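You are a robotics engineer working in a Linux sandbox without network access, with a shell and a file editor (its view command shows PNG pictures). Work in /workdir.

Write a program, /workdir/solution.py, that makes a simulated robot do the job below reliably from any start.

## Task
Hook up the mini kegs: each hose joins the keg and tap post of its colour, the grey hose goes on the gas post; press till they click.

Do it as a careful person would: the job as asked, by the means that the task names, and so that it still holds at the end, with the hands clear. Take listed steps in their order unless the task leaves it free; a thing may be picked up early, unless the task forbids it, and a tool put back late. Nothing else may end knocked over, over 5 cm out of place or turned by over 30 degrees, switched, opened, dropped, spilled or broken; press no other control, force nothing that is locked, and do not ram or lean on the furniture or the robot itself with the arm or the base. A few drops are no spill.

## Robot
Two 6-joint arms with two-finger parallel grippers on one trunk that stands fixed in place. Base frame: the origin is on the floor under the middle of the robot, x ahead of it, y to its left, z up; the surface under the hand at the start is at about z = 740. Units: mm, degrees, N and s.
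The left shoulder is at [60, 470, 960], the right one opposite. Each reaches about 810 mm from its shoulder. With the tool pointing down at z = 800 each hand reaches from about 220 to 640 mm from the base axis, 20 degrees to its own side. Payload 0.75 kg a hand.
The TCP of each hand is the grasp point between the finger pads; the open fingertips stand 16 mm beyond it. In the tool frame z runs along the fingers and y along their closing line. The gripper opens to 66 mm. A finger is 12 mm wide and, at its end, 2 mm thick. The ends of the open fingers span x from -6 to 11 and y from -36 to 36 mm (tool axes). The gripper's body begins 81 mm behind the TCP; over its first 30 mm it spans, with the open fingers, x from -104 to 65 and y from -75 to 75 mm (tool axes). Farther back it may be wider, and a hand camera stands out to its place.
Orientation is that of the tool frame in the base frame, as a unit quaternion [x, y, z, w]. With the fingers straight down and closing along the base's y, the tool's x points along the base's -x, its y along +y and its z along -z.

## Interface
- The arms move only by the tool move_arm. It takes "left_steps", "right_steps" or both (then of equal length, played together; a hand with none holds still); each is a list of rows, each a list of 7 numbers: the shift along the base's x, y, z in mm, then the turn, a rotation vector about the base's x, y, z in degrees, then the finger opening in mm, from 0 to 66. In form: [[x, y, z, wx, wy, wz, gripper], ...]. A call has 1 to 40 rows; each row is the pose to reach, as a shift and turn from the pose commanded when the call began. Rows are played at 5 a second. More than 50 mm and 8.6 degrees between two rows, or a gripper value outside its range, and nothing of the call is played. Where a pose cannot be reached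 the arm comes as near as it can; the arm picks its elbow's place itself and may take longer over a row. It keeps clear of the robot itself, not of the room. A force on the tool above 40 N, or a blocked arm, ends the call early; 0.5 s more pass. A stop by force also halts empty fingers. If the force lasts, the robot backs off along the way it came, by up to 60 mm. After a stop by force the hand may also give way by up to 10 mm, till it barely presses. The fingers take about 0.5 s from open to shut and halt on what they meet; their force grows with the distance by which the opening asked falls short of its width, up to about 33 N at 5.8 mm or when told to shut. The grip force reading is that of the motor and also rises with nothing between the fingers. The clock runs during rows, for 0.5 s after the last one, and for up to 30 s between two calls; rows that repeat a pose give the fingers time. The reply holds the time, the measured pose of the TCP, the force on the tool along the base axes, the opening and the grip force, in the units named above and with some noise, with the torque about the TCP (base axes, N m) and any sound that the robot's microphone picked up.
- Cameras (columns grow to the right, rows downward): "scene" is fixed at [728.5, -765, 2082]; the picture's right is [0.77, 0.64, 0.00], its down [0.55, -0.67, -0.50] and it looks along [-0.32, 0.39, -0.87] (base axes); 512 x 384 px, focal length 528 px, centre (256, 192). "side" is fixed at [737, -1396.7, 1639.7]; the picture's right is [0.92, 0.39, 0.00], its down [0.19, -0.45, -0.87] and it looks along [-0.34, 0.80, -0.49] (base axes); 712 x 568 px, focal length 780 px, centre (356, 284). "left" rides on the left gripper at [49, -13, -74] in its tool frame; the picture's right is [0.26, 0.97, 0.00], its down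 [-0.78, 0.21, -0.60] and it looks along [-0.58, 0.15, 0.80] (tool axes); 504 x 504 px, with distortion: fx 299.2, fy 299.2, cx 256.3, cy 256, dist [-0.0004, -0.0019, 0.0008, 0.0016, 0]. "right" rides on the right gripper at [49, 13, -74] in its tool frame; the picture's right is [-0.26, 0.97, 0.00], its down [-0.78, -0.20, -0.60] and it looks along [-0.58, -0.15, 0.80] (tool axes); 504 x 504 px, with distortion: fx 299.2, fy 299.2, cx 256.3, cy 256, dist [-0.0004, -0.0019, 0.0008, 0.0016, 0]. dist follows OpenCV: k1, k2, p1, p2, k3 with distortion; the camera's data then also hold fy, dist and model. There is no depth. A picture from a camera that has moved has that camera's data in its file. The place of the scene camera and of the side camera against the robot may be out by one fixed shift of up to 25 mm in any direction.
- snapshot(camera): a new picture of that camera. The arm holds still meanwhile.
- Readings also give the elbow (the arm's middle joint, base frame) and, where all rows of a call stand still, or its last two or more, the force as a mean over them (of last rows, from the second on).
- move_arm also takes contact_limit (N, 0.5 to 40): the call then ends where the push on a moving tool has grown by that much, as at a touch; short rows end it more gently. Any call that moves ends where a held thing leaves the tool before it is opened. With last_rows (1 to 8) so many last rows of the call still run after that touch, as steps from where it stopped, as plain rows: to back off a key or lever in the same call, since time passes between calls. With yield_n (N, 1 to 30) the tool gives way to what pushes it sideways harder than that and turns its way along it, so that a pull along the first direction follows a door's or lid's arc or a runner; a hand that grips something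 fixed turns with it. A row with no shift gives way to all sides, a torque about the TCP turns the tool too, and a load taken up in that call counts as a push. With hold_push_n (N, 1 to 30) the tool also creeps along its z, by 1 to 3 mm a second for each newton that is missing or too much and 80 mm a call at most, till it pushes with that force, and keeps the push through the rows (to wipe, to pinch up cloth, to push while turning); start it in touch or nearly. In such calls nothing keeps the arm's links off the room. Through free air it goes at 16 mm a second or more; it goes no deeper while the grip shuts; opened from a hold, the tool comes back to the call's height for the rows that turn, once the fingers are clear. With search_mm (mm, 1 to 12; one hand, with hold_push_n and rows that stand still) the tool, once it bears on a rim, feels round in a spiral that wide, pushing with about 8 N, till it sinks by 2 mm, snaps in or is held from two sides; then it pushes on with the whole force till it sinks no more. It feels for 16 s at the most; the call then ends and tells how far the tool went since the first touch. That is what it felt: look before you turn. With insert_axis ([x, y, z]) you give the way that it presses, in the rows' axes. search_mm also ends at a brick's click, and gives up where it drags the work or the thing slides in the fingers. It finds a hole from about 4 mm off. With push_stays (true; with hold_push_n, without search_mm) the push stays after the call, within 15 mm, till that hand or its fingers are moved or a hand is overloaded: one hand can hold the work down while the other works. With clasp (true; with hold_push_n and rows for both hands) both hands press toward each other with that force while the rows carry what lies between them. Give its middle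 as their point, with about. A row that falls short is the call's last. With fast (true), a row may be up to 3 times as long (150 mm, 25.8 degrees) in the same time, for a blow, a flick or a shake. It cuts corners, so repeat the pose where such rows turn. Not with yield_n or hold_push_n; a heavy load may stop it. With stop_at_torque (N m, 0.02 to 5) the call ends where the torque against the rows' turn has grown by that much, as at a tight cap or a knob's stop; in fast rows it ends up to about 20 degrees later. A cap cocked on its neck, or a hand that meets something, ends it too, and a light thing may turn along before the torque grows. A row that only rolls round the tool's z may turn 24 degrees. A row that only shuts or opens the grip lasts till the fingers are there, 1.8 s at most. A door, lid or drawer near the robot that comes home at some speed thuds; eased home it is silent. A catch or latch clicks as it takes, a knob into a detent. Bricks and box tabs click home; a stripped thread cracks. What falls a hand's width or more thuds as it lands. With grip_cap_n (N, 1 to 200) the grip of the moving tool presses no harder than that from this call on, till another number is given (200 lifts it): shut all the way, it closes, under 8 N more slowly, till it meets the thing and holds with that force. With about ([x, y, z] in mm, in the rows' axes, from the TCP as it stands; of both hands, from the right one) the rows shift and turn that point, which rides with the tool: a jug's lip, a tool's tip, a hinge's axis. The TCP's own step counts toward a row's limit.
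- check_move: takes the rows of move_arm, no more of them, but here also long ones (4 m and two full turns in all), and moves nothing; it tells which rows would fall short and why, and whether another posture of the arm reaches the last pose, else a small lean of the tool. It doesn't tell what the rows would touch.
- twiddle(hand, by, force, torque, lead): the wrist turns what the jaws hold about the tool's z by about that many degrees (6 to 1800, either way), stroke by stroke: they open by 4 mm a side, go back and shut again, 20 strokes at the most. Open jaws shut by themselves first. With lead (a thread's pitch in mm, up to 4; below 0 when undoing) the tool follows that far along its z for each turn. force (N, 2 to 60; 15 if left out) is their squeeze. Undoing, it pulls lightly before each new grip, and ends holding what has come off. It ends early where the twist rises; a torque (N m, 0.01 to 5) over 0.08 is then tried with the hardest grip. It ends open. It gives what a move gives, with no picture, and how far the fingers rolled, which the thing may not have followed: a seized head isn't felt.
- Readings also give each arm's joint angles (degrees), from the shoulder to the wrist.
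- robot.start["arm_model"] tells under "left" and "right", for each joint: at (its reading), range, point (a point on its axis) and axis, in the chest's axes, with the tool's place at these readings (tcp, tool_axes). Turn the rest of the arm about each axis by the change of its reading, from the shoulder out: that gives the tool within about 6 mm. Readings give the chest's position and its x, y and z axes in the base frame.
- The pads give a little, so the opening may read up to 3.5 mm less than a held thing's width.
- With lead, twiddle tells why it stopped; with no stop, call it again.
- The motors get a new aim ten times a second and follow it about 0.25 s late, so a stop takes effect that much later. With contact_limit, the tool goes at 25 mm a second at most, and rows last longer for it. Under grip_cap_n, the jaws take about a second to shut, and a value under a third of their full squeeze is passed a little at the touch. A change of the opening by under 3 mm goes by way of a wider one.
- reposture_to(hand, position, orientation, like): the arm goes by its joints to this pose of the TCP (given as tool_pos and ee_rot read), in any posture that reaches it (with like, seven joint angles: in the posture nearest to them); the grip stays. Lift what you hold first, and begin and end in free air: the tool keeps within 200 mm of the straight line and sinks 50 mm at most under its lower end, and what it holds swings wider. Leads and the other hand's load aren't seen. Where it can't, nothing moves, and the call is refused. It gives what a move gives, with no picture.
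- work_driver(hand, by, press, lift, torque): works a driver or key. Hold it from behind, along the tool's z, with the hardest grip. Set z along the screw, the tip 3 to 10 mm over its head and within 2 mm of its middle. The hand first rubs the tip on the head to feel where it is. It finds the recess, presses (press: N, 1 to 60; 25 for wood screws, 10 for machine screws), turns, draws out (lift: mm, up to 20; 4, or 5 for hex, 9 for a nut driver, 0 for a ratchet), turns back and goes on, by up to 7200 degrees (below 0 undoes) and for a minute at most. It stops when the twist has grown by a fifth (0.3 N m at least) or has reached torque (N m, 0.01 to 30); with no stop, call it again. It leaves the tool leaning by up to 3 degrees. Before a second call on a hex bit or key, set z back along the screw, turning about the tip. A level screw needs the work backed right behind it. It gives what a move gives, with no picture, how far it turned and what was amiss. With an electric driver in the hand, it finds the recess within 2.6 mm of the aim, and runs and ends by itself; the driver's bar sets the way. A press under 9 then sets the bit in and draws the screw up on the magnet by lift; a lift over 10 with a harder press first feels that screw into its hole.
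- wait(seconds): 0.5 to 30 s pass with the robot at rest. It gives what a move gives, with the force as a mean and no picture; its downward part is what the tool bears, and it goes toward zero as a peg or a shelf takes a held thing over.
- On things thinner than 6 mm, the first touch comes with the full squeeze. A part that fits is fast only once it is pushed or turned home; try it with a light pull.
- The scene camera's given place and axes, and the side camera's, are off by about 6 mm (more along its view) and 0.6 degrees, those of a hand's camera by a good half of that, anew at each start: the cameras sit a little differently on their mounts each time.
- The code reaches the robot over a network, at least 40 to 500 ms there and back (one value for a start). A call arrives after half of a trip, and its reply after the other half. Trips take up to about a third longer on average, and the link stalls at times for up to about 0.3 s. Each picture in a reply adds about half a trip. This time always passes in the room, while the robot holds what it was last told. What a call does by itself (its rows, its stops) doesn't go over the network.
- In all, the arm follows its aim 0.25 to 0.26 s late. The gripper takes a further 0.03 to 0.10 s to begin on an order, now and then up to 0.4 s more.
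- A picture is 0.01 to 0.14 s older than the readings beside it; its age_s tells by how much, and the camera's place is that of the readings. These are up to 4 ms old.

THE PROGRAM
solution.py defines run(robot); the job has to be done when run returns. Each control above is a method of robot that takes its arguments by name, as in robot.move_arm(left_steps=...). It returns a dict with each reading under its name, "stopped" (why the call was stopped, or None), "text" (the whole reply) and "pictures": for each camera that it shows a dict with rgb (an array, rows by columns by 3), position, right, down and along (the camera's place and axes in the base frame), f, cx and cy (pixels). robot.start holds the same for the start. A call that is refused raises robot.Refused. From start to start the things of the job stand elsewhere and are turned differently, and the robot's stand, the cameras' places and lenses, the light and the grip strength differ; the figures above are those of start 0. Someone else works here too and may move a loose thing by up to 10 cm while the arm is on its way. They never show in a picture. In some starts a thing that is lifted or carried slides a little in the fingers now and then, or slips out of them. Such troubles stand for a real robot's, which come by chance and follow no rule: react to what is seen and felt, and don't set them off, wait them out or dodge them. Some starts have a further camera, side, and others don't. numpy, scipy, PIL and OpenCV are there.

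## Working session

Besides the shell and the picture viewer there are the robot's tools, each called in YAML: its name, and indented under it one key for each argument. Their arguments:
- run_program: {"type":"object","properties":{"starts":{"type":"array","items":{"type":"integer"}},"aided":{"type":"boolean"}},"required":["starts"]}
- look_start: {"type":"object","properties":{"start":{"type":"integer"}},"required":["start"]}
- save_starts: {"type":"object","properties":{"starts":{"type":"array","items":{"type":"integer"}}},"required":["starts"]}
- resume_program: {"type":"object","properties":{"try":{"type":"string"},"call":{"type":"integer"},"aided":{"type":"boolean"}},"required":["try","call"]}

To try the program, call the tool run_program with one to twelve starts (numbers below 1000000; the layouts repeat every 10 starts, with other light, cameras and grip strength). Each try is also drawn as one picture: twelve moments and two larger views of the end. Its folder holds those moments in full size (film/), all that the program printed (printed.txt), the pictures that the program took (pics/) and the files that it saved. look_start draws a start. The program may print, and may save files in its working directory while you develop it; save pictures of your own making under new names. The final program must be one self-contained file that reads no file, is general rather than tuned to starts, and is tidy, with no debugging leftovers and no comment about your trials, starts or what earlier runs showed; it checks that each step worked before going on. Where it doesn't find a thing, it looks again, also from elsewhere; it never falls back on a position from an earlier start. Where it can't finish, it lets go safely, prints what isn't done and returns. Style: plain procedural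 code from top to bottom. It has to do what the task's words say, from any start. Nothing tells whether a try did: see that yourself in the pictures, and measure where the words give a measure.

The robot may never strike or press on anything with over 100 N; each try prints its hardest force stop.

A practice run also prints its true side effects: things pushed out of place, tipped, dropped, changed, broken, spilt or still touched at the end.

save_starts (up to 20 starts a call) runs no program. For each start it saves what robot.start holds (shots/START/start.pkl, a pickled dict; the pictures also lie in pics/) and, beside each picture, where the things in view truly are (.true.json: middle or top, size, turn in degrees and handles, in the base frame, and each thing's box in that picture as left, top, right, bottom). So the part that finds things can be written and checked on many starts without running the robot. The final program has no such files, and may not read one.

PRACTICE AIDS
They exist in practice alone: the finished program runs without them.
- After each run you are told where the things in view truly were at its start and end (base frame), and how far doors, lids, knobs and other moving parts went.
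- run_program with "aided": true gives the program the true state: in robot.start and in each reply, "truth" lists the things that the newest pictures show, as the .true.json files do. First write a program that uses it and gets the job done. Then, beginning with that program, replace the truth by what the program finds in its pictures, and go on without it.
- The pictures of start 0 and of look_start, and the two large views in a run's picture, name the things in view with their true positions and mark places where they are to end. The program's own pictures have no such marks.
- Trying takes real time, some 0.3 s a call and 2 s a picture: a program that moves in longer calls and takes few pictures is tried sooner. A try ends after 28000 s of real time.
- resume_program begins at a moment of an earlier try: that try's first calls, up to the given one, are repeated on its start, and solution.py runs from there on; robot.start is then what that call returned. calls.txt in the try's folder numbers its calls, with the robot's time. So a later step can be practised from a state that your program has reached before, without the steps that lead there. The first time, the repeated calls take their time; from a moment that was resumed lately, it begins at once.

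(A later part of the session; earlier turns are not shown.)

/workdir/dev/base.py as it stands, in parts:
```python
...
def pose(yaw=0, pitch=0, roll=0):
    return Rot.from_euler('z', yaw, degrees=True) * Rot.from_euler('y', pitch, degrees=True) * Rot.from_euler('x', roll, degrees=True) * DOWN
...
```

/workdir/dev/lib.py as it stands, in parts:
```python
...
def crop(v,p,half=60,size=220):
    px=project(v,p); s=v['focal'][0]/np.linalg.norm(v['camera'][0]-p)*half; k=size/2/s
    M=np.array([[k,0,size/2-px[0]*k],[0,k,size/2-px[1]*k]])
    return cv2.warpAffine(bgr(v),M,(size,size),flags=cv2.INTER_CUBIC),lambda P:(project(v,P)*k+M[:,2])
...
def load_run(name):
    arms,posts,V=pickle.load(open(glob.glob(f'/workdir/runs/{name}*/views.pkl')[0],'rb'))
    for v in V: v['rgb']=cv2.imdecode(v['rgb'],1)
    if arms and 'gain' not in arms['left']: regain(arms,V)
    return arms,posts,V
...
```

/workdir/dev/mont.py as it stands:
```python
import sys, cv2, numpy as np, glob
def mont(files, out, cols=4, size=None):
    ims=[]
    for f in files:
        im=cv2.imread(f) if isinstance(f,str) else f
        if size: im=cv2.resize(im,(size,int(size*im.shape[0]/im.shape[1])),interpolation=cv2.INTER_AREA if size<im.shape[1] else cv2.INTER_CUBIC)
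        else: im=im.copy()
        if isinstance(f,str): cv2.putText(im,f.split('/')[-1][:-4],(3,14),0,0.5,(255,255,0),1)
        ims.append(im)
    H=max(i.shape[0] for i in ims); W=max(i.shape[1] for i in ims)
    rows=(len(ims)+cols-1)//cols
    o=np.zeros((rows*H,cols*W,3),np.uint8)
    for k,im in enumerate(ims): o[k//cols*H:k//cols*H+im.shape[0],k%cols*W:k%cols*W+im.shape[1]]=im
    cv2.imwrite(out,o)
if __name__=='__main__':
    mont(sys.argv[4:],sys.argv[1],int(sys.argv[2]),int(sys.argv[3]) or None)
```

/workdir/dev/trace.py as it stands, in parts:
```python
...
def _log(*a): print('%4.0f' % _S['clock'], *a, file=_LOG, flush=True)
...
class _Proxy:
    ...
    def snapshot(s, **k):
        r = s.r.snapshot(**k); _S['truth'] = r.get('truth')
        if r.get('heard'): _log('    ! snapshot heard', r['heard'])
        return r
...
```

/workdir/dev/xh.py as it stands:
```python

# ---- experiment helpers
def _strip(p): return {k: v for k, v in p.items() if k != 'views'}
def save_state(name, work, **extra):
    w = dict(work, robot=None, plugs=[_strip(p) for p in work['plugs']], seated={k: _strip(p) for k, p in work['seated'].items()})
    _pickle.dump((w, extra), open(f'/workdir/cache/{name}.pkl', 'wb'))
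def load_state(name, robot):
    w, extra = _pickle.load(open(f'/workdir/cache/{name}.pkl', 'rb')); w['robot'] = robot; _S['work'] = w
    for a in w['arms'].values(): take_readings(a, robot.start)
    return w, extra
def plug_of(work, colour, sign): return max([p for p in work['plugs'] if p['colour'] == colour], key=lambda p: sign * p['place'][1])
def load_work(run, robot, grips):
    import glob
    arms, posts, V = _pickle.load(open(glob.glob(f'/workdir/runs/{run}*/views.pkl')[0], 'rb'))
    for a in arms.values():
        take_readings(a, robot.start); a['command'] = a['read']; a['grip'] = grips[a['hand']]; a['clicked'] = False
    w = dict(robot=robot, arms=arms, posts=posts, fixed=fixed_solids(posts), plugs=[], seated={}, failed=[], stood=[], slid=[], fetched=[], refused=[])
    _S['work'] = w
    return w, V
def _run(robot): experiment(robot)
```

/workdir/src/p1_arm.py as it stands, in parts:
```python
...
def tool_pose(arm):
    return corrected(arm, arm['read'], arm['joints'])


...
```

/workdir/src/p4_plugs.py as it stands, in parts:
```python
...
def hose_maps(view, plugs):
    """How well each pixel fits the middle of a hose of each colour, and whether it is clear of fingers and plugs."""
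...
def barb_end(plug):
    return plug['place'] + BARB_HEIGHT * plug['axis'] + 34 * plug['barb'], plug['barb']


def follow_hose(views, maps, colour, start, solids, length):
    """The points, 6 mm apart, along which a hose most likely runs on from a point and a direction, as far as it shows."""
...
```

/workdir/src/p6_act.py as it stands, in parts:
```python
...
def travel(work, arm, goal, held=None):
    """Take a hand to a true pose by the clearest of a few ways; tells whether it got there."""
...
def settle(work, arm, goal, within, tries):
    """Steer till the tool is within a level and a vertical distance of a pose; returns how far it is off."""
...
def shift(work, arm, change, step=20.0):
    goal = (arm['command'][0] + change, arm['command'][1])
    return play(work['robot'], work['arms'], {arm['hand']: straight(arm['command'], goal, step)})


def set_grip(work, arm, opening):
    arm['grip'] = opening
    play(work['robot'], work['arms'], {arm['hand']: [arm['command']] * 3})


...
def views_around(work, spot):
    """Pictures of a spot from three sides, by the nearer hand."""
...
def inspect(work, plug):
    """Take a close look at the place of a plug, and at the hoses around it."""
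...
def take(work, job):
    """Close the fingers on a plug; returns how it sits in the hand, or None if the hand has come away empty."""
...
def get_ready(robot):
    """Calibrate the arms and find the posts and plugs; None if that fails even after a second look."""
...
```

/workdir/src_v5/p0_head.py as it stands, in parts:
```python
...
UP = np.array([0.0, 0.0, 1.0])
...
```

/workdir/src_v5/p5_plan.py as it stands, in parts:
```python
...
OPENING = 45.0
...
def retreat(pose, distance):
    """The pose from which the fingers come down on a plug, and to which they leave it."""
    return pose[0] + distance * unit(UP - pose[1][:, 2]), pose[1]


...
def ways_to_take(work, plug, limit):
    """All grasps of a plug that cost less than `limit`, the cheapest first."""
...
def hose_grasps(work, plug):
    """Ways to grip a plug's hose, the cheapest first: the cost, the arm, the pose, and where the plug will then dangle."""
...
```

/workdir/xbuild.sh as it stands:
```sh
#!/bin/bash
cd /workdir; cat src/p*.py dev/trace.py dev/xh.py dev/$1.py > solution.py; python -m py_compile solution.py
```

```bash
cd /workdir; grep -vE "hoses|  post |refit|hand #|draw " runs/047_start160/dbg.txt | cut -c1-180 | sed 's/row \([0-9]*\) (\(.\)[a-z]* hand)/r\1/' | sed -n 3,125p
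```

```text
  86  stock 3.1s [20, 21, 22] red[320 245 762] t0 b147 m0.58; yel[305 209 764] t3 b-116 m0.55; blu[377 179 762] t1 b27 m0.51 | all 7
 111  stock 4.0s [23, 24, 25] red[ 314 -316  762] t2 b70 m0.56; yel[ 297 -351  763] t1 b-58 m0.43; blu[ 370 -380  763] t8 b69 m0.43; gre[ 338 -366  764] t11 b-37 m0.24 | all 7
 130  stock 3.3s [26, 27, 28] red[ 314 -315  761] t2 b70 m0.55; yel[ 296 -350  761] t3 b-59 m0.47; blu[ 369 -379  763] t8 b69 m0.45; gre[ 336 -366  764] t10 b-35 m0.22 | all 7
 147  stock 2.1s [29, 30, 31] red[320 246 762] t0 b146 m0.60; yel[305 209 763] t3 b-116 m0.62; blu[377 180 762] t0 b29 m0.52 | all 7
 147 JOB 2.5s STAND tap grey right (26, 0, 30, 0) 5.1 gre[ 336 -366  764] t10 b-35 m0.22 
 166   grip 23.0
 179   LEFT gre[ 350 -463  765] t1 b1 m0.00
 188  stock 3.0s [35, 36, 37] red[ 293 -309  765] t23 b130 m0.46; yel[ 269 -336  751] t93 b62 m0.35; blu[ 386 -461  761] t1 b90 m0.56; gre[ 351 -463  754] t90 b100 m0.20 | all 7
 205  stock 3.8s [38, 39, 40] red[ 293 -309  766] t24 b58 m0.54; yel[ 269 -340  754] t92 b-112 m0.48; gre[ 350 -465  752] t95 b-84 m0.25 | all 7
 205 JOB 3.3s SEAT tap blue right (27, 15, 330, 12) 1.6 blu[ 386 -461  761] t1 b90 m0.56 
 224   grip 23.3
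 242   PRESS ok b150 4/10N<5,t0> 3/14N<5,t0> 2/18N<4,t0> -2/19N<-1,t0>* -2/1N<-1,t0> [ 0.7 -0.5] n8
 262  stock 1.7s [44, 45, 46] red[320 246 762] t0 b143 m0.60; yel[305 211 763] t1 b-116 m0.58; blu[380 128 761] t1 b13 m0.52 | all 6
 262 JOB 1.6s SEAT keg blue left (27, 15, 15, 0) 0.3 blu[380 128 761] t1 b13 m0.52 
 274   grip 22.7
 295   PRESS ON b-120 10/6N<11,t1> 5/10N<5,t1> 5/10N<5,t1> 4/14N<5,t1> 4/16N<4,t2> 3/20N<4,t2> 3/-0N<4,t2> [-2.7  0.9] n8
 319   CAP True 4 -4/15N<3,t3>(1,2) -5/18N<3,t4>(1,3) -5/23N<3,t5>(1,3) -6/22N<3,t6>(2,4) -6/24N<2,t7>(-0,4) -6/24N<2,t5>(3,3) -7/28N<2,t6>(3,3) -7/30N<2,t6>(2,4) -7/30N<0,t0>(1,-0
 338  stock 2.0s [52, 53, 54] red[ 293 -311  765] t21 b64 m0.55; yel[ 269 -341  754] t93 b-113 m0.51; gre[ 321 -470  753] t95 b-82 m0.35 | all 5
 353  stock 1.3s [55, 56, 57] red[ 293 -311  765] t21 b65 m0.48; yel[ 269 -341  754] t94 b-112 m0.50; gre[ 316 -470  763] t76 b-67 m0.15 | all 5
 370  stock 1.9s [58, 59, 60] red[ 293 -311  765] t21 b65 m0.56; yel[ 269 -341  754] t93 b-112 m0.52 | all 5
 370 JOB 1.4s SEAT tap red right (26, 0, 0, 0) 0.1 red[ 293 -311  765] t21 b65 m0.56 
 385   grip 23.1
 404   PRESS MISS b135 11/3N<-17,t93> 9/15N<-17,t92> 9/11N<-17,t92> 9/15N<-17,t92> 9/17N<-17,t92> 9/23N<-17,t92> 11/1N<-17,t94> [ 1.1 -0.6] n8
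 421   PRESS ON b135 12/11N<-18,t96> 10/19N<-18,t96> 10/14N<-18,t96> 9/17N<-18,t96> 9/20N<-18,t96> 6/18N<-18,t96> 5/0N<-18,t96> [-3.6  3.2] n8
 473   CAP False 7 -0/16N<-18,t96>(-1,1) -1/19N<-18,t96>(-1,1) -2/25N<-18,t96>(-0,2) -2/27N<-18,t96>(0,2) -2/23N<-18,t96>(3,4) -3/29N<-18,t96>(-1,1) -3/28N<-18,t96>(-0,0) -3/28N<-1
 483  on red [ 482 -174  823] [70, 71, 72] [-0.1  0.4  1.9] t3 m0.46
 504   CAP True 3 -0/12N<-19,t96>(0,0) -1/17N<-19,t96>(0,-1) -1/20N<-19,t96>(0,-1) -1/21N<-19,t96>(1,-1) -2/21N<-19,t96>(2,0) -3/26N<-19,t96>(-0,-0) -3/27N<-19,t96>(-0,-1)* -2/2N<-
 526  stock 1.0s [74, 75, 76] red[308 245 766] t28 b127 m0.62; yel[266 214 758] t83 b-75 m0.54 | all 4
 526 JOB 2.8s SEAT keg red left (26, 45, 45, 0) 3.6 red[308 245 766] t28 b127 m0.62 
 542   grip 23.4
 566   PRESS ok b-135 6/12N<6,t4> 4/15N<5,t4> 3/19N<3,t2> -1/22N<0,t2>* -1/1N<0,t2> [-2.7  1.5] n8
 580  stock 1.2s [80, 81, 82] yel[257 222 755] t95 b-70 m0.65 | all 3
 580 JOB 1.8s FETCH keg yellow left (array([294.6,  28.2, 756.8]), np.float64(971.7825041532503), array([351. ,  64.7, 824.2])) 15.8 yel[257 222 755] t95 b-70 m0.65 
 598   grip 4.7
 627  FETCHED ('keg', 'yellow') left 15.8 hidden None at [294.6  28.2 756.8] lean 0 top 972 [351.   64.7 824.2] [ -14.9   64.3 -107. ]
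 639  stock 0.9s [83, 84, 85] yel[322 110 755] t94 b143 m0.62 | all 3
 639 JOB 1.1s SEAT keg yellow left (7, -70, 180, 0) 6.9 yel[322 110 755] t94 b143 m0.62 
 656   grip 30.0
 665     ! ['left'] r24: the arm was blocked pop  [386.2  82.1 943. ] 30.0
 666   travel FAILED [465.8  85.5 982.7] [374.5  91.5 938.8]
 686   PRESS ON b-154 11/4N<13,t1> 4/7N<6,t1> 4/8N<6,t1> 2/12N<4,t3> 1/19N<4,t4> -3/18N<4,t3> -8/-3N<4,t1> [-0.9  1.1] n8
 697   travel FAILED [ 479.2   93.3 1026.2] [ 451.2   75.6 1055.3]
 720   CAP False 3 0/11N<7,t11>(3,1) -0/16N<6,t11>(3,2) -0/23N<6,t12>(3,2) -0/23N<6,t12>(3,2) -1/24N<6,t13>(3,3) -0/22N<6,t13>(2,2) -0/23N<6,t11>(1,2) -1/27N<5,t12>(0,2) -0/22N<5,t
 729  on yellow [485  86 919] [92, 93] [ 1.7 -1.2  5.1] t4 m0.43
 771   CAP True 5 -3/7N<6,t6>(1,-0) -3/14N<6,t7>(2,1) -3/19N<6,t7>(2,1) -4/19N<6,t7>(3,1) -4/20N<5,t9>(2,2) -4/20N<5,t8>(2,1) -4/21N<5,t7>(2,1) -5/25N<4,t9>(0,2) -5/20N<4,t9>(-1,1)
 789  stock 0.8s [96, 97, 98] gre[ 320 -470  752] t94 b-81 m0.33 | all 1
 802  stock 0.4s [99, 100, 101] gre[ 321 -470  753] t96 b-82 m0.38 | all 1
 848  stock 4.4s [119, 120, 121] gre[ 321 -469  755] t93 b-78 m0.36 | all 1
 848 SEARCHED
 872   settle off [-1.6  0.5  3.8] (2, 1.2)
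 874   grip 4.1
 875   settle off [-2.9  5.2 11. ] (99, 99)
 877     ! ['right'] r2:  40 N  None  [442.2  55.4 959.5] 4.3
 877   settle off [-6.  -5.4  2.1] (99, 99)
 879   settle off [  4.6  -6.2 -11. ] (99, 99)
 883  FETCHED ('tap', 'yellow') right 30.0 hidden 535.0 at [436.8  74.1 962.6] lean 40 top 993 [ 409.6 -101.6  941.5] [ -56.8  -31.5 -302.5]
 899  stock 0.7s [122, 123] yel[381 -80 761] t112 b2 m0.20 | all 2
 918  stock 0.7s [124, 125, 126] yel[396 -75 760] t109 b-122 m0.40 | all 2
 918 JOB 0.7s STAND tap yellow right (7, -90, 210, 0) 18.8 yel[396 -75 760] t109 b-122 m0.40 
 941   settle off [-1.5 -0.7 -3. ] (1.5, 1.2)
 943   grip 28.6
 957   settle off [-14.7   7.9  -3.7] (3, 4)
 960     ! ['right'] r3: the arm was blocked None  [ 371.6 -162.8  782.4] 28.4
 960   settle off [-19.1   9.7 -10.4] (3, 1.5)
 963   LEFT yel[ 354 -162  764] t91 b86 m0.00
 975  stock 1.8s [130, 131, 132]  | all 1
1021  stock 3.8s [150, 151, 152] gre[ 321 -469  755] t93 b-79 m0.36 | all 1
1021 SEARCHED
1044   settle off [-3.4 -1.5 -4.9] (2, 1.2)
1047   grip 6.9
1048   settle off [ 7.9  4.2 13.6] (99, 99)
1050   settle off [-11.3   6.4  -5.2] (99, 99)
1056  FETCHED ('tap', 'yellow') right 16.2 hidden 0 at [ 392.2 -131.6  758.6] lean 20 top 864 [ 329.8 -131.6  786.4] [ 23.6  38.4 -44. ]
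1067  stock 1.0s [153, 154, 155] yel[ 347 -171  758] t106 b-175 m0.36 | all 2
1078  stock 1.1s [156, 157, 158] yel[ 347 -171  758] t105 b-174 m0.39 | all 2
1078 JOB 0.5s SEAT tap yellow right (9, -45, 180, 0) 8.2 yel[ 347 -171  758] t105 b-174 m0.39 
1091   grip 28.7
1116   PRESS ok b57 4/11N<5,t1> 3/15N<5,t1> 2/19N<4,t1> -2/21N<0,t0>* -2/0N<0,t0> [ 0.4 -0.3] n8
1129  stock 0.9s [162, 163, 164] gre[ 322 -470  754] t96 b-83 m0.34 | all 1
1129 JOB 1.5s FETCH tap grey right (array([ 321.2, -513. ,  784.4]), np.float64(847.9902026683177), array([ 364.3, -449.4,  775.6])) 10.0 gre[ 322 -470  754] t96 b-83 m0.34 
1144   grip 4.0
1162  FETCHED ('tap', 'grey') right 10.0 hidden None at [ 321.2 -513.   784.4] lean 15 top 848 [ 364.3 -449.4  775.6] [-15.5  26.3 -26. ]
1172  stock 0.9s [165, 166, 167] gre[ 331 -427  755] t92 b-38 m0.28 | all 1
1172 JOB 0.6s SEAT tap grey right (8, -55, 165, 0) 9.2 gre[ 331 -427  755] t92 b-38 m0.28 
1185   grip 30.7
1219   LEFT gre[ 349 -330  755] t90 b-168 m0.00
1230  stock 0.6s [178, 179, 180] gre[ 332 -321  753] t100 b-85 m0.32 | all 1
1230 JOB 0.3s SEAT tap grey right (7, -70, 195, 0) 10.5 gre[ 332 -321  753] t100 b-85 m0.32 
1242   grip 29.1
1264   PRESS ok b136 4/9N<5,t2> 3/14N<5,t2> 2/20N<4,t1> -1/17N<1,t1>* -2/-4N<0,t1> [1.5 0.7] n8
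1288  on grey [ 479 -384  822] [184, 185, 186] [-0.6 -0.3 -1.3] t0 m0.42
1288  on yellow [ 480 -314  823] [184, 185, 186] [-0.7 -0.5 -0.5] t3 m0.57
1298  on blue [ 481 -245  823] [187, 188, 189] [-0.2 -0.1 -1.7] t1 m0.59
1305  on red [486 -44 918] [190, 191] [-2.4 -0.6  1. ] t2 m0.55
1325  on yellow [485  86 919] [192, 193] [ 2.  -1.1 -1.3] t1 m0.50
1334  on blue [487 216 917] [194, 195, 196] [ 1.2 -0.6 -0.6] t1 m0.55
1384  stock 3.8s [214, 215, 216]  | all 0
1384 SEARCHED
1407   grip 3.6
1421  FETCHED ('tap', 'red') right 10.0 hidden 1.0 at [352.7 -93.3 792.4] lean 20 top 847 [327.9 -80.7 775.9] [ 26.1   7.6 -26.5]
1433  stock 0.4s [217, 218, 219] red[404 -60 755] t96 b-128 m0.40 | all 1
1433 JOB 0.9s FETCH tap red right (array([322.9, -98.9, 779. ]), np.float64(921.3042078410999), array([ 301. , -167.7,  797.2])) 14.0 red[404 -60 755] t96 b-128 m0.40 
1446   grip 3.9
1471  FETCHED ('tap', 'red') right 14.0 hidden None at [322.9 -98.9 779. ] lean 0 top 921 [ 301.  -167.7  797.2] [ 52.2  34.6 -62. ]
1481  stock 0.2s [220, 221, 222] red[406 -60 754] t91 b-153 m0.46 | all 1
1493  stock 0.3s [223, 224, 225] red[405 -60 755] t96 b-71 m0.44 | all 1
1493 JOB 0.8s FETCH tap red right (array([327.9, -86.6, 798.3]), np.float64(922.3144552211267), array([ 312.6, -314.1,  797.2])) 17.5 red[405 -60 755] t96 b-71 m0.44 
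1506   grip 5.2
1528   settle off [  1.3 -15.2  -3. ] (99, 99)
1540  FETCHED ('tap', 'red') right 17.5 hidden None at [327.9 -86.6 798.3] lean 15 top 922 [ 312.6 -314.1  797.2] [ 38.6  41.  -62. ]
1555  stock 0.4s [226, 227, 228] red[ 408 -140  753] t93 b-155 m0.51 | all 1
1565  stock 0.4s [229, 230, 231] red[ 407 -140  754] t96 b-154 m0.52 | all 1
1565 JOB 0.5s STAND tap red right (7, -90, 195, 0) 16.5 red[ 407 -140  754] t96 b-154 m0.52 
1578   grip 28.4
1586   settle off [ 4.8 -4.2 -0.2] (3, 4)
1592   LEFT red[ 351 -110  755] t90 b160 m0.00
1607  stock 0.3s [235, 236, 237] red[ 355 -111  755] t95 b-166 m0.46 | all 1
1607 JOB 0.2s SEAT tap red right (7, 70, 0, 0) 9.3 red[ 355 -111  755] t95 b-166 m0.46 
1619   grip 29.2
1638   settle off [ 3.  -6.2 -1.2] (1.0, 4)
1646     ! ['right'] r21: the arm was blocked thud  [ 385.5 -168.3  983.8] 4.7
1646   travel FAILED [ 352.1 -213.1  820.9] [ 385.5 -168.3  983.8]
1646   LOST red[ 386 -183  762] t0 b-104 m0.00
```

```bash
cd /workdir && awk '$1>1646' runs/047_start160/dbg.txt | grep -vE "hoses|  post |refit|hand #|draw |travel FAIL| stock" | cut -c1-130 | sed 's/row \([0-9]*\) (\(.\)[a-z]* hand)/r\1/' | head -50; echo; grep -vE "hoses|  post |refit|hand #|draw | stock" runs/047_start170/dbg.txt | cut -c1-150 | sed -n 2,75p
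```

```text
1661 JOB 0.9s FETCH tap red right (array([ 371.7, -157.6,  801.7]), np.float64(871.7014134771404), array([ 323., -198.,  781.])) 1
1673   settle off [0.9 0.9 3. ] (2, 1.2)
1675   grip 3.2
1694  FETCHED ('tap', 'red') right 19.6 hidden None at [ 371.7 -157.6  801.7] lean 0 top 872 [ 323. -198.  781.] [ 29.6  24.9 -35.
1709 JOB 0.3s SEAT tap red right (8, -55, 195, 0) 8.3 red[ 359 -136  754] t94 b-56 m0.46 
1714   take FAILED
1717     ! ['right'] r7:  40 N  None  [ 360.5 -164.5  937.9] 66.0
1721     ! ['right'] r8:  40 N  None  [ 355.4 -187.4  913.1] 66.1
1724     ! ['right'] r5:  40 N  None  [ 350.7 -168.2  924.8] 66.1
1727     ! ['right'] r3:  46 N  None  [ 343.3 -178.9  937.2] 66.1
1730     ! ['right'] r4:  40 N  None  [ 337.9 -168.1  921.7] 66.1
1734     ! ['right'] r4:  40 N  None  [ 330.9 -159.2  915.8] 66.1
1755     ! ['right'] None pop  [ 343.3 -167.6  925.2] 66.1
1761     ! ['right'] r6:  40 N  None  [ 344.  -181.2  894.5] 66.1
1763 SHED right
1763 JOB 0.9s STAND tap red right (7, 90, 0, 0) 15.3 red[ 357 -124  756] t94 b-98 m0.29 
1768   take FAILED
1771     ! ['right'] r5:  40 N  None  [319.2 -91.4 902.5] 65.7
1778     ! ['right'] r20: the arm was blocked None  [ 360.4 -101.6  921.6] 65.7
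1781     ! ['right'] r7:  40 N  None  [ 315.6 -107.1  914.5] 65.7
1785     ! ['right'] r6:  40 N  None  [ 322.1 -105.7  922.1] 65.7
1788     ! ['right'] r5:  40 N  None  [ 332.  -103.3  929.8] 65.7
1792     ! ['right'] r5: the arm was blocked None  [ 340.3 -100.   948.4] 65.7
1795     ! ['right'] r5: the arm was blocked None  [335.  -94.8 953.8] 65.7
1799     ! ['right'] r5:  40 N  None  [345.5 -98.3 945.7] 65.7
1804     ! ['right'] r13: the arm was blocked None  [283.3 -47.5 978.5] 65.7
1826 SHED right
1828     ! ['right'] r6:  52 N  None  [ 335.8 -105.5  943.9] 65.7
1831     ! ['left', 'right'] r4:  52 N  None  [ 350.2  405.8 1031. ] 65.6 [ 367.3 -105.8  937.4] 65.7
1833     ! ['left', 'right'] r3:  52 N  None  [ 360.   372.5 1022.6] 65.6 [ 369.1 -114.1  913.5] 65.7
1835     ! ['left', 'right'] r4:  40 N  None  [329.7 321.9 982.8] 65.6 [ 358.3 -122.5  908.2] 65.7
1838     ! ['left', 'right'] r5:  40 N  None  [336.3 394.7 992.2] 65.6 [ 359.5 -120.   903.2] 65.7
1840     ! ['left', 'right'] r7: the arm was blocked pop  [372.  407.2 993.5] 65.6 [ 385.1 -111.2  961.3] 65.7
1860  on red [ 482 -174  823] [255, 257, 259, 261, 263, 265, 269] [-5.3  0.1  1.5] t5 m0.11
1860 SEARCHED
1898 SHED right
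1910 JOB 0.5s SEAT tap red right (8, -55, 195, 0) 12.7 red[ 352 -138  755] t94 b-99 m0.41 
1931   grip 27.2
1951     ! ['right'] r10:  106 N  None  [ 393.2 -187.3  869.8] 26.2
1958     ! ['right'] r7:  92 N  None  [ 417.7 -168.   886.4] 26.1
1965     ! ['right'] r17:  109 N  None  [ 357.9 -167.3  906.8] 26.1
1969     ! ['right'] r4:  50 N  None  [ 384.  -170.3  936.2] 26.1
1978     ! ['right'] r3:  42 N  None  [ 380.9 -171.3  803.6] 26.2
1978   settle off [ -1.  -16.2 -27.6] (3, 4)
1982     ! ['right'] r3:  40 N  None  [ 385.8 -159.5  804.3] 26.1
1982   settle off [ -6.  -28.  -40.4] (3, 1.5)
1985   LEFT red[ 394 -170  806] t43 b-179 m0.00
2005 JOB 0.4s SEAT tap red right (8, -55, 195, 0) 8.4 red[ 341 -164  754] t95 b-97 m0.25 
2018   settle off [-3.5  0.6 -4.7] (1.5, 1.2)
2021   take FAILED

 157 JOB 2.3s STAND tap grey right (26, 0, 30, 0) 5.0 gre[ 338 -365  764] t9 b-36 m0.20 
 177   grip 22.9
 187   settle off [-3.4 -0.6 -2.8] (3, 1.5)
 192   LEFT gre[ 353 -462  765] t1 b1 m0.00
 202 JOB 2.1s STAND tap grey right (27, -20, 0, 0) 6.7 gre[ 356 -458  764] t15 b-13 m0.26 
 217   grip 23.3
 231   LEFT gre[ 348 -583  764] t0 b-13 m0.00
 252 JOB 2.4s SEAT tap blue right (26, 0, 180, 0) 0.7 blu[ 406 -559  760] t0 b117 m0.51 
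 272   grip 26.5
 276   take FAILED
 329 JOB 1.6s SEAT tap blue right (26, 0, 210, 0) 3.2 blu[ 409 -559  760] t0 b120 m0.48 
 342   grip 24.6
 362   PRESS MISS b178 16/14N<18,t2> 15/19N<18,t4> [ 5.4 -2.1] n3
 380   PRESS ON b178 12/10N<15,t6> 6/17N<8,t8> 6/12N<8,t8> 4/16N<7,t11> 4/21N<6,t12> 3/21N<6,t13> 4/4N<6,t10> [-0.6 -1.5] n8
 385   travel FAILED [ 485.9 -241.3  929.1] [ 466.1 -193.4  946.6]
 410   CAP False 6 -4/10N<6,t9>(2,-0) -4/17N<6,t9>(2,-0) -4/20N<6,t8>(3,-0) -4/21N<5,t6>(5,-0) -5/20N<4,t5>(4,2) -6/23N<4,t6>(4,1) -6/22N<4,t5>(5,0) -
 423  on blue [ 481 -243  823] [60, 61, 62] [ 0.8 -0.1 -0.6] t4 m0.57
 439   CAP True 3 -2/11N<1,t3>(1,0) -2/17N<1,t4>(2,1)* -2/1N<1,t3>(2,1) r [1.6 0.8]|
 514  on yellow [485  87 919] [67, 83, 85] [ 0.7 -0.3 -4.1] t4 m0.10
 514 SEARCHED
1198   grip 0.2
1201  FETCHED ('tap', 'yellow') right 17.6 hidden 235.0 at [288.5  45.4 892.4] lean 40 top 1102 [ 355.6 -140.8  856.9] [  -2.8    8.4 -161.5]
1253  on yellow [485  87 919] [206, 222, 224] [ 0.3 -0.1 -3.4] t4 m0.12
1253  on yellow [ 480 -313  822] [207, 211, 215, 223] [-0.3  0.1 -2.1] t5 m0.10
1253 SEARCHED
1423 JOB 3.2s SEAT keg blue left (27, 30, 0, 0) 0.4 blu[372 -14 761] t1 b21 m0.54 
1452   grip 23.0
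1477   PRESS ok b-105 4/12N<5,t2> 3/15N<4,t2> 1/18N<4,t2> -5/18N<0,t2>* -5/0N<0,t2> [ 0.7 -1.4] n8
1493 JOB 3.5s SEAT keg yellow left (27, 15, 180, 12) 1.0 yel[303 210 764] t4 b-114 m0.61 
1522   grip 23.5
1543   PRESS ON b150 10/8N<10,t1> 7/7N<6,t1> 5/11N<5,t1> 5/10N<5,t2> 4/17N<4,t3> 4/20N<4,t4> 4/-5N<4,t4> [-2.1  0.9] n8
1565   CAP True 5 -2/9N<4,t3>(2,-1) -2/15N<4,t3>(2,-1) -6/16N<0,t2>(2,-1)* -4/-4N<0,t2>(2,-1) l [ 2.2 -0.5]|
1584 JOB 2.9s SEAT tap red right (8, -55, 180, 0) 9.0 red[ 290 -277  764] t51 b67 m0.64 
1607   grip 30.5
1618   settle off [-1.  -4.9 -3.6] (3, 1.5)
1621   LEFT red[ 333 -233  758] t91 b102 m0.00
1656 JOB 3.2s SEAT keg red left (27, 30, 165, 0) 2.3 red[320 248 763] t0 b101 m0.61 
1678   grip 23.0
1698   PRESS ok b150 7/10N<6,t3> 6/8N<4,t1> 5/18N<4,t0> 1/15N<0,t3>* 1/2N<0,t3> [-1.5  1.8] n8
1789 SEARCHED
1828   grip 4.6
1858  FETCHED ('tap', 'yellow') right 14.5 hidden 0 at [ 338.  -211.6  777.9] lean 0 top 935 [ 367.5 -283.4  802.6] [-16.7 -48.9 -71. ]
1901  on blue [ 481 -243  823] [313, 314, 315] [ 0.5  0.  -1.2] t2 m0.60
1901  on red [ 482 -173  823] [313, 314, 315] [ 0.2  0.1 -1.2] t4 m0.11
1908  on red [485 -43 918] [316, 317] [-0.7 -1.5  0.3] t1 m0.47
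1928  on yellow [485  87 919] [318, 319] [-1.   0.8 -0.8] t2 m0.57
1938  on blue [486 218 919] [320, 321, 322] [-0.2  0.1 -0.9] t1 m0.50
1995  on yellow [ 480 -313  822] [324, 328, 332, 340] [-0.2 -0.2 -1.9] t3 m0.10
1995 SEARCHED
2072 JOB 0.7s SEAT tap red right (26, 45, 0, 0) 4.5 red[ 394 -315  776] t89 b-29 m0.27 
2089   settle off [-0.6 -2.8 -1.7] (1.5, 1.2)
2091   grip 34.5
2095   take FAILED
2102 END real 2203s pics 356 seated 4
```

```bash
cd /workdir && awk '$1>=500 && $1<=700' runs/047_start170/dbg.txt | cut -c1-220 | head -24; python - <<'E'
exec(open('/workdir/dev/lib.py').read())
arms,posts,V=load_run('047_start160')
ims=[crop(V[n],np.array([335,-350,765.]),85,500)[0] for n in (23,24,25,26,27,28)]
cv2.imwrite('v/a.png',np.vstack([np.hstack(ims[:3]),np.hstack(ims[3:])]))
E
```

```text
 514  on yellow [485  87 919] [67, 83, 85] [ 0.7 -0.3 -4.1] t4 m0.10
 514  stock 5.1s [84, 85, 86] red[319 247 762] t0 b144 m0.51; red[ 316 -312  763] t12 b68 m0.48; yel[303 209 765] t3 b-114 m0.54; yel[ 296 -347  763] t3 b-61 m0.47; blu[372 -14 763] t0 b20 m0.52; gre[ 430 -282  761] t78 
 514 SEARCHED
 532  stock 1.3s [87, 88] blu[372 -14 763] t1 b21 m0.57 | all 6
 532   hoses blu n41 lead-54 w-146 c114;
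 554  stock 1.8s [89, 90, 91] red[ 315 -312  763] t11 b71 m0.44; yel[ 299 -361  772] t49 b-9 m0.28; gre[ 427 -277  758] t88 b-61 m0.14 | all 6
 554   hoses gre n29 lead-53 w-109 c318;
 569  stock 2.0s [92, 93, 94] red[ 316 -312  764] t12 b70 m0.55; yel[ 295 -347  762] t4 b-61 m0.48; gre[ 425 -277  763] t72 b-74 m0.46 | all 6
 569   hoses red n41 lead11 w21 c178; yel n41 lead86 w147 c161;
 585  stock 1.6s [95, 96, 97] red[ 316 -312  763] t12 b71 m0.44; yel[ 297 -354  763] t20 b-38 m0.16 | all 5
 585   hoses
 600  stock 2.3s [98, 99, 100] red[ 316 -312  764] t12 b70 m0.54; yel[ 295 -347  762] t4 b-61 m0.48; gre[ 429 -281  762] t62 b-89 m0.40 | all 6
 600   hoses red n41 lead10 w22 c184; yel n41 lead97 w148 c156;
 617  stock 2.3s [101, 102, 103] red[ 315 -312  763] t11 b71 m0.43; yel[ 299 -352  764] t20 b-38 m0.15 | all 5
 617   hoses
 633  stock 2.5s [104, 105, 106] red[ 316 -312  764] t12 b70 m0.53; yel[ 295 -347  762] t4 b-61 m0.47; gre[ 427 -278  762] t70 b-76 m0.24 | all 6
 633   hoses red n41 lead11 w22 c186; yel n41 lead97 w148 c160;
 650  stock 2.0s [107, 108, 109] red[ 315 -313  763] t11 b71 m0.42; yel[ 302 -349  769] t21 b177 m0.17; gre[ 427 -278  753] t102 b46 m0.15 | all 6
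 650   hoses gre n27 lead-44 w-82 c293;
 666  stock 2.5s [110, 111, 112] red[ 316 -312  763] t12 b70 m0.53; yel[ 295 -347  762] t4 b-61 m0.46; gre[ 423 -279  768] t67 b-72 m0.22 | all 6
 666   hoses red n41 lead10 w22 c188; yel n41 lead88 w148 c148;
 683  stock 1.6s [113, 114, 115] red[ 315 -312  763] t11 b70 m0.44; yel[ 300 -351  766] t20 b-45 m0.16 | all 5
 683   hoses
 698  stock 2.1s [116, 117, 118] red[ 316 -312  764] t12 b70 m0.52; yel[ 295 -347  763] t4 b-61 m0.47; gre[ 429 -281  763] t60 b-96 m0.41 | all 6
```

View /workdir/v/a.png

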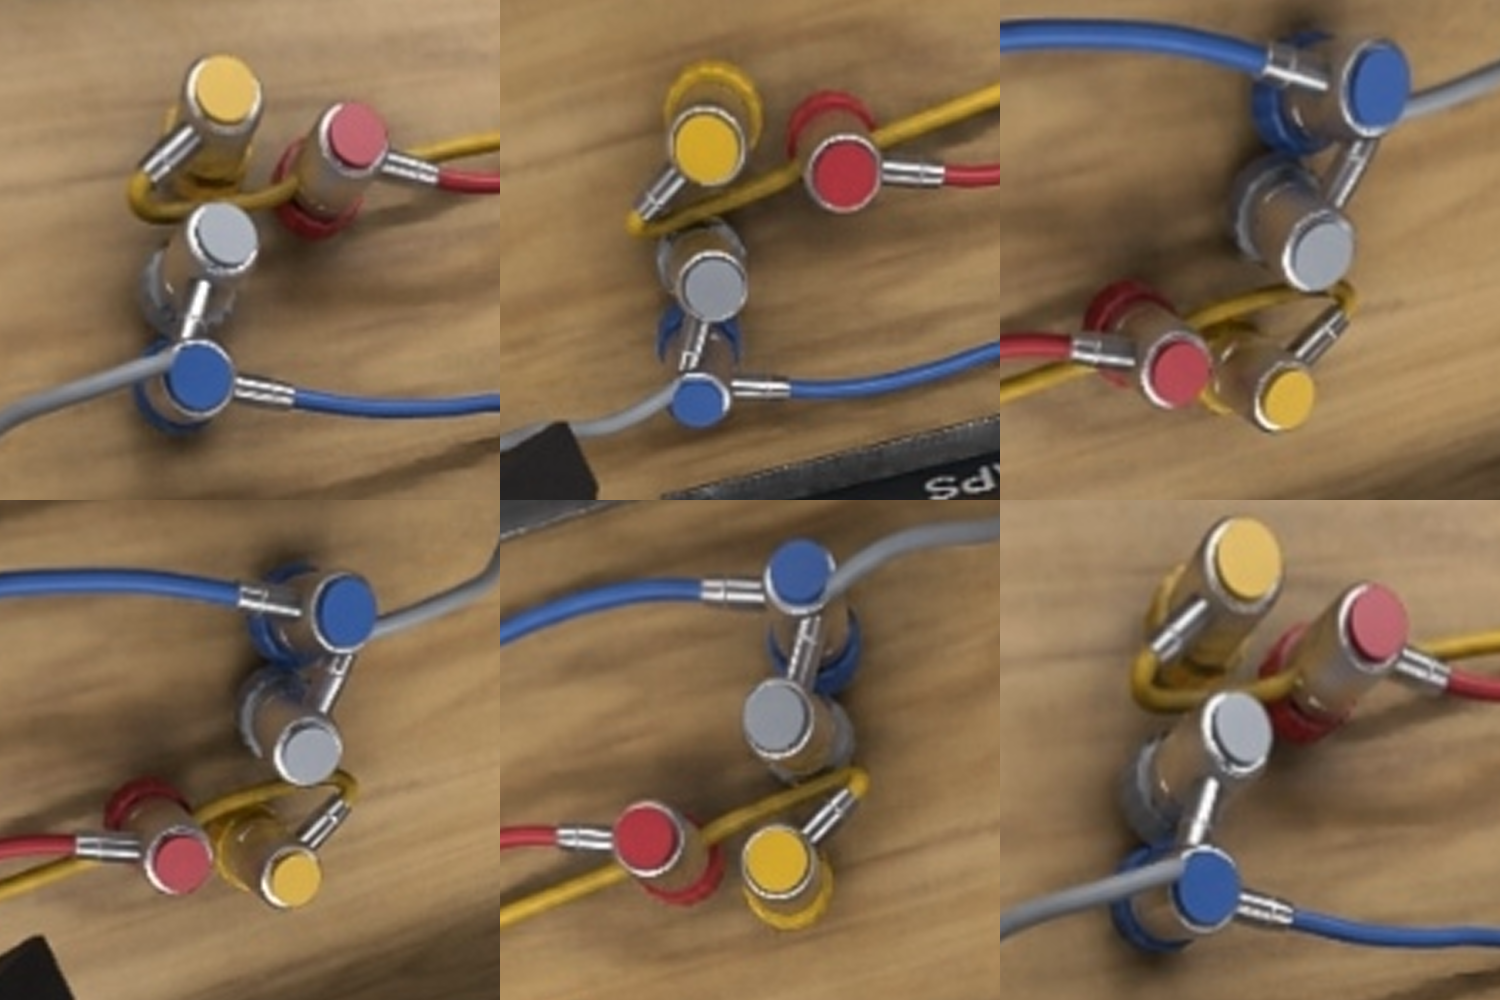

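```bash
cd /workdir && grep -E "JOB|LEFT|LOST|PRESS|FETCHED|!|stock" runs/044_start140/dbg.txt | sed -E 's/ stock [0-9.]+s \[([0-9]+)[^]]*\]/ #\1/; s/ m0\.[0-9]+//g; s/ \| all [0-9]//; s/(PRESS [A-Za-z]+).*/\1/' | cut -c1-170 | sed -n 6,52p; ls runs | grep -E "start(0|1[0-9]0)$" | tr '\n' ' '
```

```text
 147 JOB 2.3s SEAT keg blue left (27, 30, 15, 0) 0.5 blu[375 181 763] t1 b28 
 186   PRESS ok
 200  #35 red[317 246 762] t0 b148; yel[302 210 764] t2 b-114
 200 JOB 1.5s SEAT keg yellow left (27, 15, 195, 0) 0.9 yel[302 210 764] t2 b-114 
 245   PRESS ON
 356  #47 red[ 299 -263  762] t62 b39; yel[ 282 -298  754] t95 b-136; blu[ 370 -318  761] t1 b89; gre[ 308 -379  754] t94 b-78
 367  #50 red[ 299 -263  763] t61 b41; yel[ 283 -297  755] t93 b94; blu[ 370 -319  761] t1 b90; gre[ 308 -378  754] t95 b-83
 378  #53 red[ 299 -263  763] t61 b41; yel[ 283 -298  755] t95 b79; blu[ 371 -319  761] t1 b90; gre[ 308 -379  754] t94 b-78
 378 JOB 1.9s SEAT tap blue right (26, 0, 195, 0) 0.2 blu[ 371 -319  761] t1 b90 
 423   PRESS ok
 443  #59 red[318 247 763] t0 b122
 443 JOB 4.6s SEAT keg red left (27, 30, 165, -12) 3.0 red[318 247 763] t0 b122 
 485   PRESS ok
 504  #65 red[ 294 -256  756] t89 b41; yel[ 284 -295  755] t94 b152; gre[ 308 -379  754] t95 b-80
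 504 JOB 1.6s FETCH tap red right (array([ 318. , -213.2,  773.5]), np.float64(847.4690923914104), array([ 368.3, -186.4,  775.6])) 10.4 red[ 294 -256  756] t89 b41 
 535  FETCHED ('tap', 'red') right 10.4 hidden None at [ 318.  -213.2  773.5] lean 0 top 847 [ 368.3 -186.4  775.6] [-16.7 -26.1 -26. ]
 551  #68 red[ 336 -219  756] t90 b38; yel[ 328 -256  754] t94 b85
 551 JOB 2.3s FETCH tap yellow right (array([ 322.4, -251.6,  801.9]), np.float64(853.8536607208614), array([ 376.4, -329.2,  775.6])) 10.4 yel[ 328 -256  754] t94 b85 
 588  FETCHED ('tap', 'yellow') right 10.4 hidden None at [ 322.4 -251.6  801.9] lean 0 top 854 [ 376.4 -329.2  775.6] [-25.9  16.9 -26. ]
 603  #71 red[ 360 -293  765] t43 b33; yel[ 346 -367  754] t95 b47; gre[ 305 -379  756] t82 b-72
 603 JOB 2.5s SEAT tap red right (27, 15, 300, 0) 0.2 red[ 360 -293  765] t43 b33 
 639   PRESS MISS
 655   PRESS ok
 676  #78 yel[ 356 -226  754] t95 b-97; gre[ 308 -380  754] t94 b-76
 687  #81 yel[ 356 -226  755] t95 b-96; gre[ 308 -387  754] t99 b-77
 697  #84 yel[ 356 -226  754] t96 b-100; gre[ 307 -380  754] t95 b-77
 709  #87 yel[ 356 -225  754] t95 b-95; gre[ 308 -380  754] t96 b-78
 709 JOB 0.5s STAND tap yellow right (7, 90, 15, 0) 11.8 yel[ 356 -225  754] t95 b-95 
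 743   LEFT yel[ 340 -199  755] t90 b-62
 767  #93 yel[ 339 -200  754] t95 b-62; gre[ 307 -379  754] t96 b-79
 767 JOB 0.6s SEAT tap yellow right (8, -55, 180, 0) 10.7 yel[ 339 -200  754] t95 b-62 
 807   PRESS ON
 836  #101 gre[ 307 -380  754] t94 b-76
 836 JOB 0.9s FETCH tap grey right (array([ 307.4, -430.2,  772.3]), np.float64(847.9266372323858), array([ 358.3, -390.7,  775.6])) 10.0 gre[ 307 -380  754] t94 b-76 
 866  FETCHED ('tap', 'grey') right 10.0 hidden None at [ 307.4 -430.2  772.3] lean 15 top 848 [ 358.3 -390.7  775.6] [ -8.2  28.4 -26. ]
 876  #104 gre[ 336 -349  755] t94 b-61
 876 JOB 0.7s SEAT tap grey right (8, -55, 165, 0) 11.1 gre[ 336 -349  755] t94 b-61 
 926   LEFT gre[ 342 -259  755] t90 b-119
 941  #114 gre[ 338 -290  754] t94 b-77
 941 JOB 0.4s SEAT tap grey right (7, -70, 195, 0) 10.1 gre[ 338 -290  754] t94 b-77 
 981   PRESS ok
007_start0 016_start100 018_start100 019_start100 020_start110 021_start120 024_start120 044_start130 044_start140 045_start150 047_start160 047_start170 
```

```bash
cd /workdir && cat > dev/x7.py <<'E'
def shot(robot, name):
    r = robot.snapshot(camera='scene'); cv2.imwrite(name + '.jpg', r['pictures']['scene']['rgb'][..., ::-1])
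    return ' '.join('%s%s t%.0f' % (x['name'][0], np.round(x['centre']).astype(int), x['tilt']) for x in r['truth'] if 'plug' in x['name'] and x['centre'][1] < 0)
def experiment(robot):
    global make_room
    work = get_ready(robot); L, R = work['arms']['left'], work['arms']['right']
    inspect(work, plug_of(work, 'red', -1)); red, yel = plug_of(work, 'red', -1), plug_of(work, 'yellow', -1)
    views = yel['views'] + views_around(work, np.array([305, -90, 750.]))
    maps = [hose_maps(v, work['plugs']) for v in views]
    hose = follow_hose(views, maps, 'yellow', barb_end(yel), work['fixed'], 420); _log(hose[::4].astype(int).tolist())
    k = np.argmin(np.abs(hose[:, 1] + 70))
    fake = dict(yel, hose=hose[k - 6:k + 7], views=views)
    picks = [p for p in hose_grasps(work, fake) if p[1] is L]; pose = picks[0][2]; _log(pose[0], pose[1][:, 2])
    make_room(work, L); L['grip'] = OPENING
    travel(work, L, retreat(pose, 62)); settle(work, L, retreat(pose, 32), (2, 5), 3); settle(work, L, (pose[0] - UP, pose[1]), (2, 1.2), 3); set_grip(work, L, 0.0)
    make_room = lambda *a: None
    job = [p for p in ways_to_take(work, red, 10) if p['arm'] is R and p['grasp'][0] > 20][0]; _log(job['grasp'], job['cost'])
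    held = take(work, job); _log(shot(robot, 'a0'))
    for i in range(1, 10):
        r = shift(work, R, np.array([0, 0, 16.]), 6.0)
        _log(i, tool_pose(R)[0], R['force'], L['force'], R['opening'], L['opening'], shot(robot, 'a%d' % i))
        if r['stopped']: break
    for i in range(8):
        r = shift(work, R, np.array([0, -8, 10.]), 6.0)
        _log(i, tool_pose(R)[0], R['force'], L['force'], R['opening'], L['opening'], shot(robot, 'b%d' % i))
        if r['stopped']: break
E
./xbuild.sh x7
```

```text
(no output)
```

run_program:
  starts: [160]
  aided: true

```text
start 160: the program ran to its end; ended at 148 s after 88 calls; force stops 0; side effects: keg hose yellow is still touched; keg hose red is still touched; picture: runs/048_start160/film.png
truly, at the start (base frame, mm): yellow hose middle [305.0, -104.0, 753.0]; yellow hose plug middle [301.0, 207.0, 763.0], turned -25.0 degrees; yellow hose plug middle [304.0, -352.0, 763.0], turned 31.0 degrees; red hose middle [299.0, 1.0, 757.0]; red hose plug middle [313.0, 250.0, 762.0], turned -124.0 degrees; red hose plug middle [320.0, -308.0, 763.0], turned 160.0 degrees; blue hose middle [407.0, -65.0, 752.0]; blue hose plug middle [379.0, 185.0, 762.0], turned 120.0 degrees; blue hose plug middle [377.0, -372.0, 764.0], turned 159.0 degrees; grey gas hose middle [432.0, -476.0, 806.0]; grey hose plug middle [347.0, -365.0, 766.0], turned 57.0 degrees
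truly, at the end (base frame, mm): yellow hose middle [296.0, -103.0, 753.0]; yellow hose plug middle [300.0, 207.0, 763.0], turned -23.0 degrees; yellow hose plug middle [282.0, -350.0, 756.0], turned 97.0 degrees; red hose middle [291.0, 1.0, 756.0]; red hose plug middle [313.0, 250.0, 762.0], turned -124.0 degrees; red hose plug middle [288.0, -313.0, 763.0], turned 171.0 degrees; blue hose middle [407.0, -65.0, 752.0]; blue hose plug middle [379.0, 185.0, 762.0], turned 120.0 degrees; blue hose plug middle [377.0, -372.0, 764.0], turned 159.0 degrees; grey gas hose middle [432.0, -476.0, 806.0]; grey hose plug middle [347.0, -365.0, 766.0], turned 57.0 degrees
```

```bash
cd /workdir && sed -n '3,16p' runs/048_start160/dbg.txt | cut -c1-330
```

```text
  82  stock 3.2s [20, 21, 22] red[ 314 -316  762] t2 b69 m0.56; yel[ 297 -351  761] t2 b-58 m0.44; blu[ 370 -380  763] t8 b69 m0.43; gre[ 338 -366  764] t12 b-39 m0.25 | all 7
  82   hoses red n41 lead11 w23 c157; yel n41 lead87 w145 c74; gre n26 lead-26 w-22 c164;
  94 [[314, -379, 770], [319, -371, 757], [320, -348, 760], [319, -325, 759], [312, -302, 756], [310, -278, 754], [309, -255, 752], [307, -231, 747], [306, -207, 744], [305, -183, 743], [302, -160, 743], [304, -138, 743], [300, -115, 744], [298, -91, 743], [297, -68, 743], [296, -45, 744]]
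  94 [298.7 -87.5 758.6] [-0.1 -0.3 -0.9]
 116   grip 4.9
 116 (26, 0, 0, 0) 0.15959079616118052
 122   refit #26 [ 3.9 -4.  -0. ] q0.05
 122   take FAILED
 122 y[ 284 -345  757] t96 r[ 298 -307  764] t5 b[ 377 -372  764] t8 g[ 347 -365  766] t12
 124 1 [ 308.3 -315.8  850.1] [-0.7 -0.2 -6.4] [-3.7  7.8  7.8] 44.9 4.9 y[ 284 -347  757] t96 r[ 296 -309  764] t12 b[ 377 -372  764] t8 g[ 347 -365  766] t12
 125 2 [ 309.3 -315.3  865.6] [ 0.7  0.3 -5.7] [-3.5  7.5  7.3] 44.9 4.9 y[ 284 -348  757] t96 r[ 294 -309  764] t9 b[ 377 -372  764] t8 g[ 347 -365  766] t12
 127 3 [ 309.1 -315.8  880.5] [ 0.   0.1 -6.1] [-3.1  6.5  7.9] 44.9 4.9 y[ 284 -348  757] t96 r[ 293 -309  764] t9 b[ 377 -372  764] t8 g[ 347 -365  766] t12
 129 4 [ 309.5 -315.9  896.9] [ 0.6  0.3 -5.1] [-2.8  6.6  7.9] 44.9 4.9 y[ 284 -348  757] t96 r[ 294 -309  764] t9 b[ 377 -372  764] t8 g[ 347 -365  766] t12
 130 5 [ 309.4 -315.   912.9] [ 1.4  0.  -4.7] [-3.3  6.1  7.7] 44.9 4.9 y[ 284 -348  757] t96 r[ 290 -308  764] t11 b[ 377 -372  764] t8 g[ 347 -365  766] t12
```

```bash
cd /workdir && python - <<'E'
s=open('dev/x7.py').read()
a=s.index("    make_room(work, L); L['grip']"); b=s.index("    for i in range(1, 10)")
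s=s[:a]+"""    job = [p for p in ways_to_take(work, red, 10) if p['arm'] is R and p['grasp'][0] > 20][0]; _log(job['grasp'], job['cost'])
    held = take(work, job); L['grip'] = OPENING
    travel(work, L, retreat(pose, 62)); settle(work, L, retreat(pose, 32), (2, 5), 3); settle(work, L, (pose[0] - UP, pose[1]), (2, 1.2), 3); set_grip(work, L, 0.0)
    _log(shot(robot, 'a0'))
"""+s[b:]
open('dev/x7.py','w').write(s)
E
./xbuild.sh x7
```

```text
(no output)
```

run_program:
  starts: [160]
  aided: true

```text
start 160: the program ran to its end; ended at 150 s after 84 calls; force stops 1, the hardest at 40 N; side effects: keg hose red b is still touched; keg hose yellow is still touched; keg hose red is still touched; picture: runs/049_start160/film.png
truly, at the start (base frame, mm): yellow hose middle [305.0, -104.0, 753.0]; yellow hose plug middle [301.0, 207.0, 763.0], turned -25.0 degrees; yellow hose plug middle [304.0, -352.0, 763.0], turned 31.0 degrees; red hose middle [299.0, 1.0, 757.0]; red hose plug middle [313.0, 250.0, 762.0], turned -124.0 degrees; red hose plug middle [320.0, -308.0, 763.0], turned 160.0 degrees; blue hose middle [407.0, -65.0, 752.0]; blue hose plug middle [379.0, 185.0, 762.0], turned 120.0 degrees; blue hose plug middle [377.0, -372.0, 764.0], turned 159.0 degrees; grey gas hose middle [432.0, -476.0, 806.0]; grey hose plug middle [347.0, -365.0, 766.0], turned 57.0 degrees
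truly, at the end (base frame, mm): yellow hose middle [288.0, -129.0, 816.0]; yellow hose plug middle [265.0, 163.0, 755.0], turned -122.0 degrees; yellow hose plug middle [306.0, -335.0, 899.0], turned 132.0 degrees; red hose middle [284.0, -29.0, 795.0]; red hose plug middle [299.0, 234.0, 764.0], turned -77.0 degrees; red hose plug middle [299.0, -298.0, 923.0], turned 164.0 degrees; blue hose middle [368.0, -97.0, 762.0]; blue hose plug middle [382.0, 176.0, 762.0], turned 75.0 degrees; blue hose plug middle [366.0, -394.0, 769.0], turned 179.0 degrees; grey gas hose middle [409.0, -461.0, 847.0]; grey hose plug middle [339.0, -394.0, 757.0], turned 168.0 degrees
```

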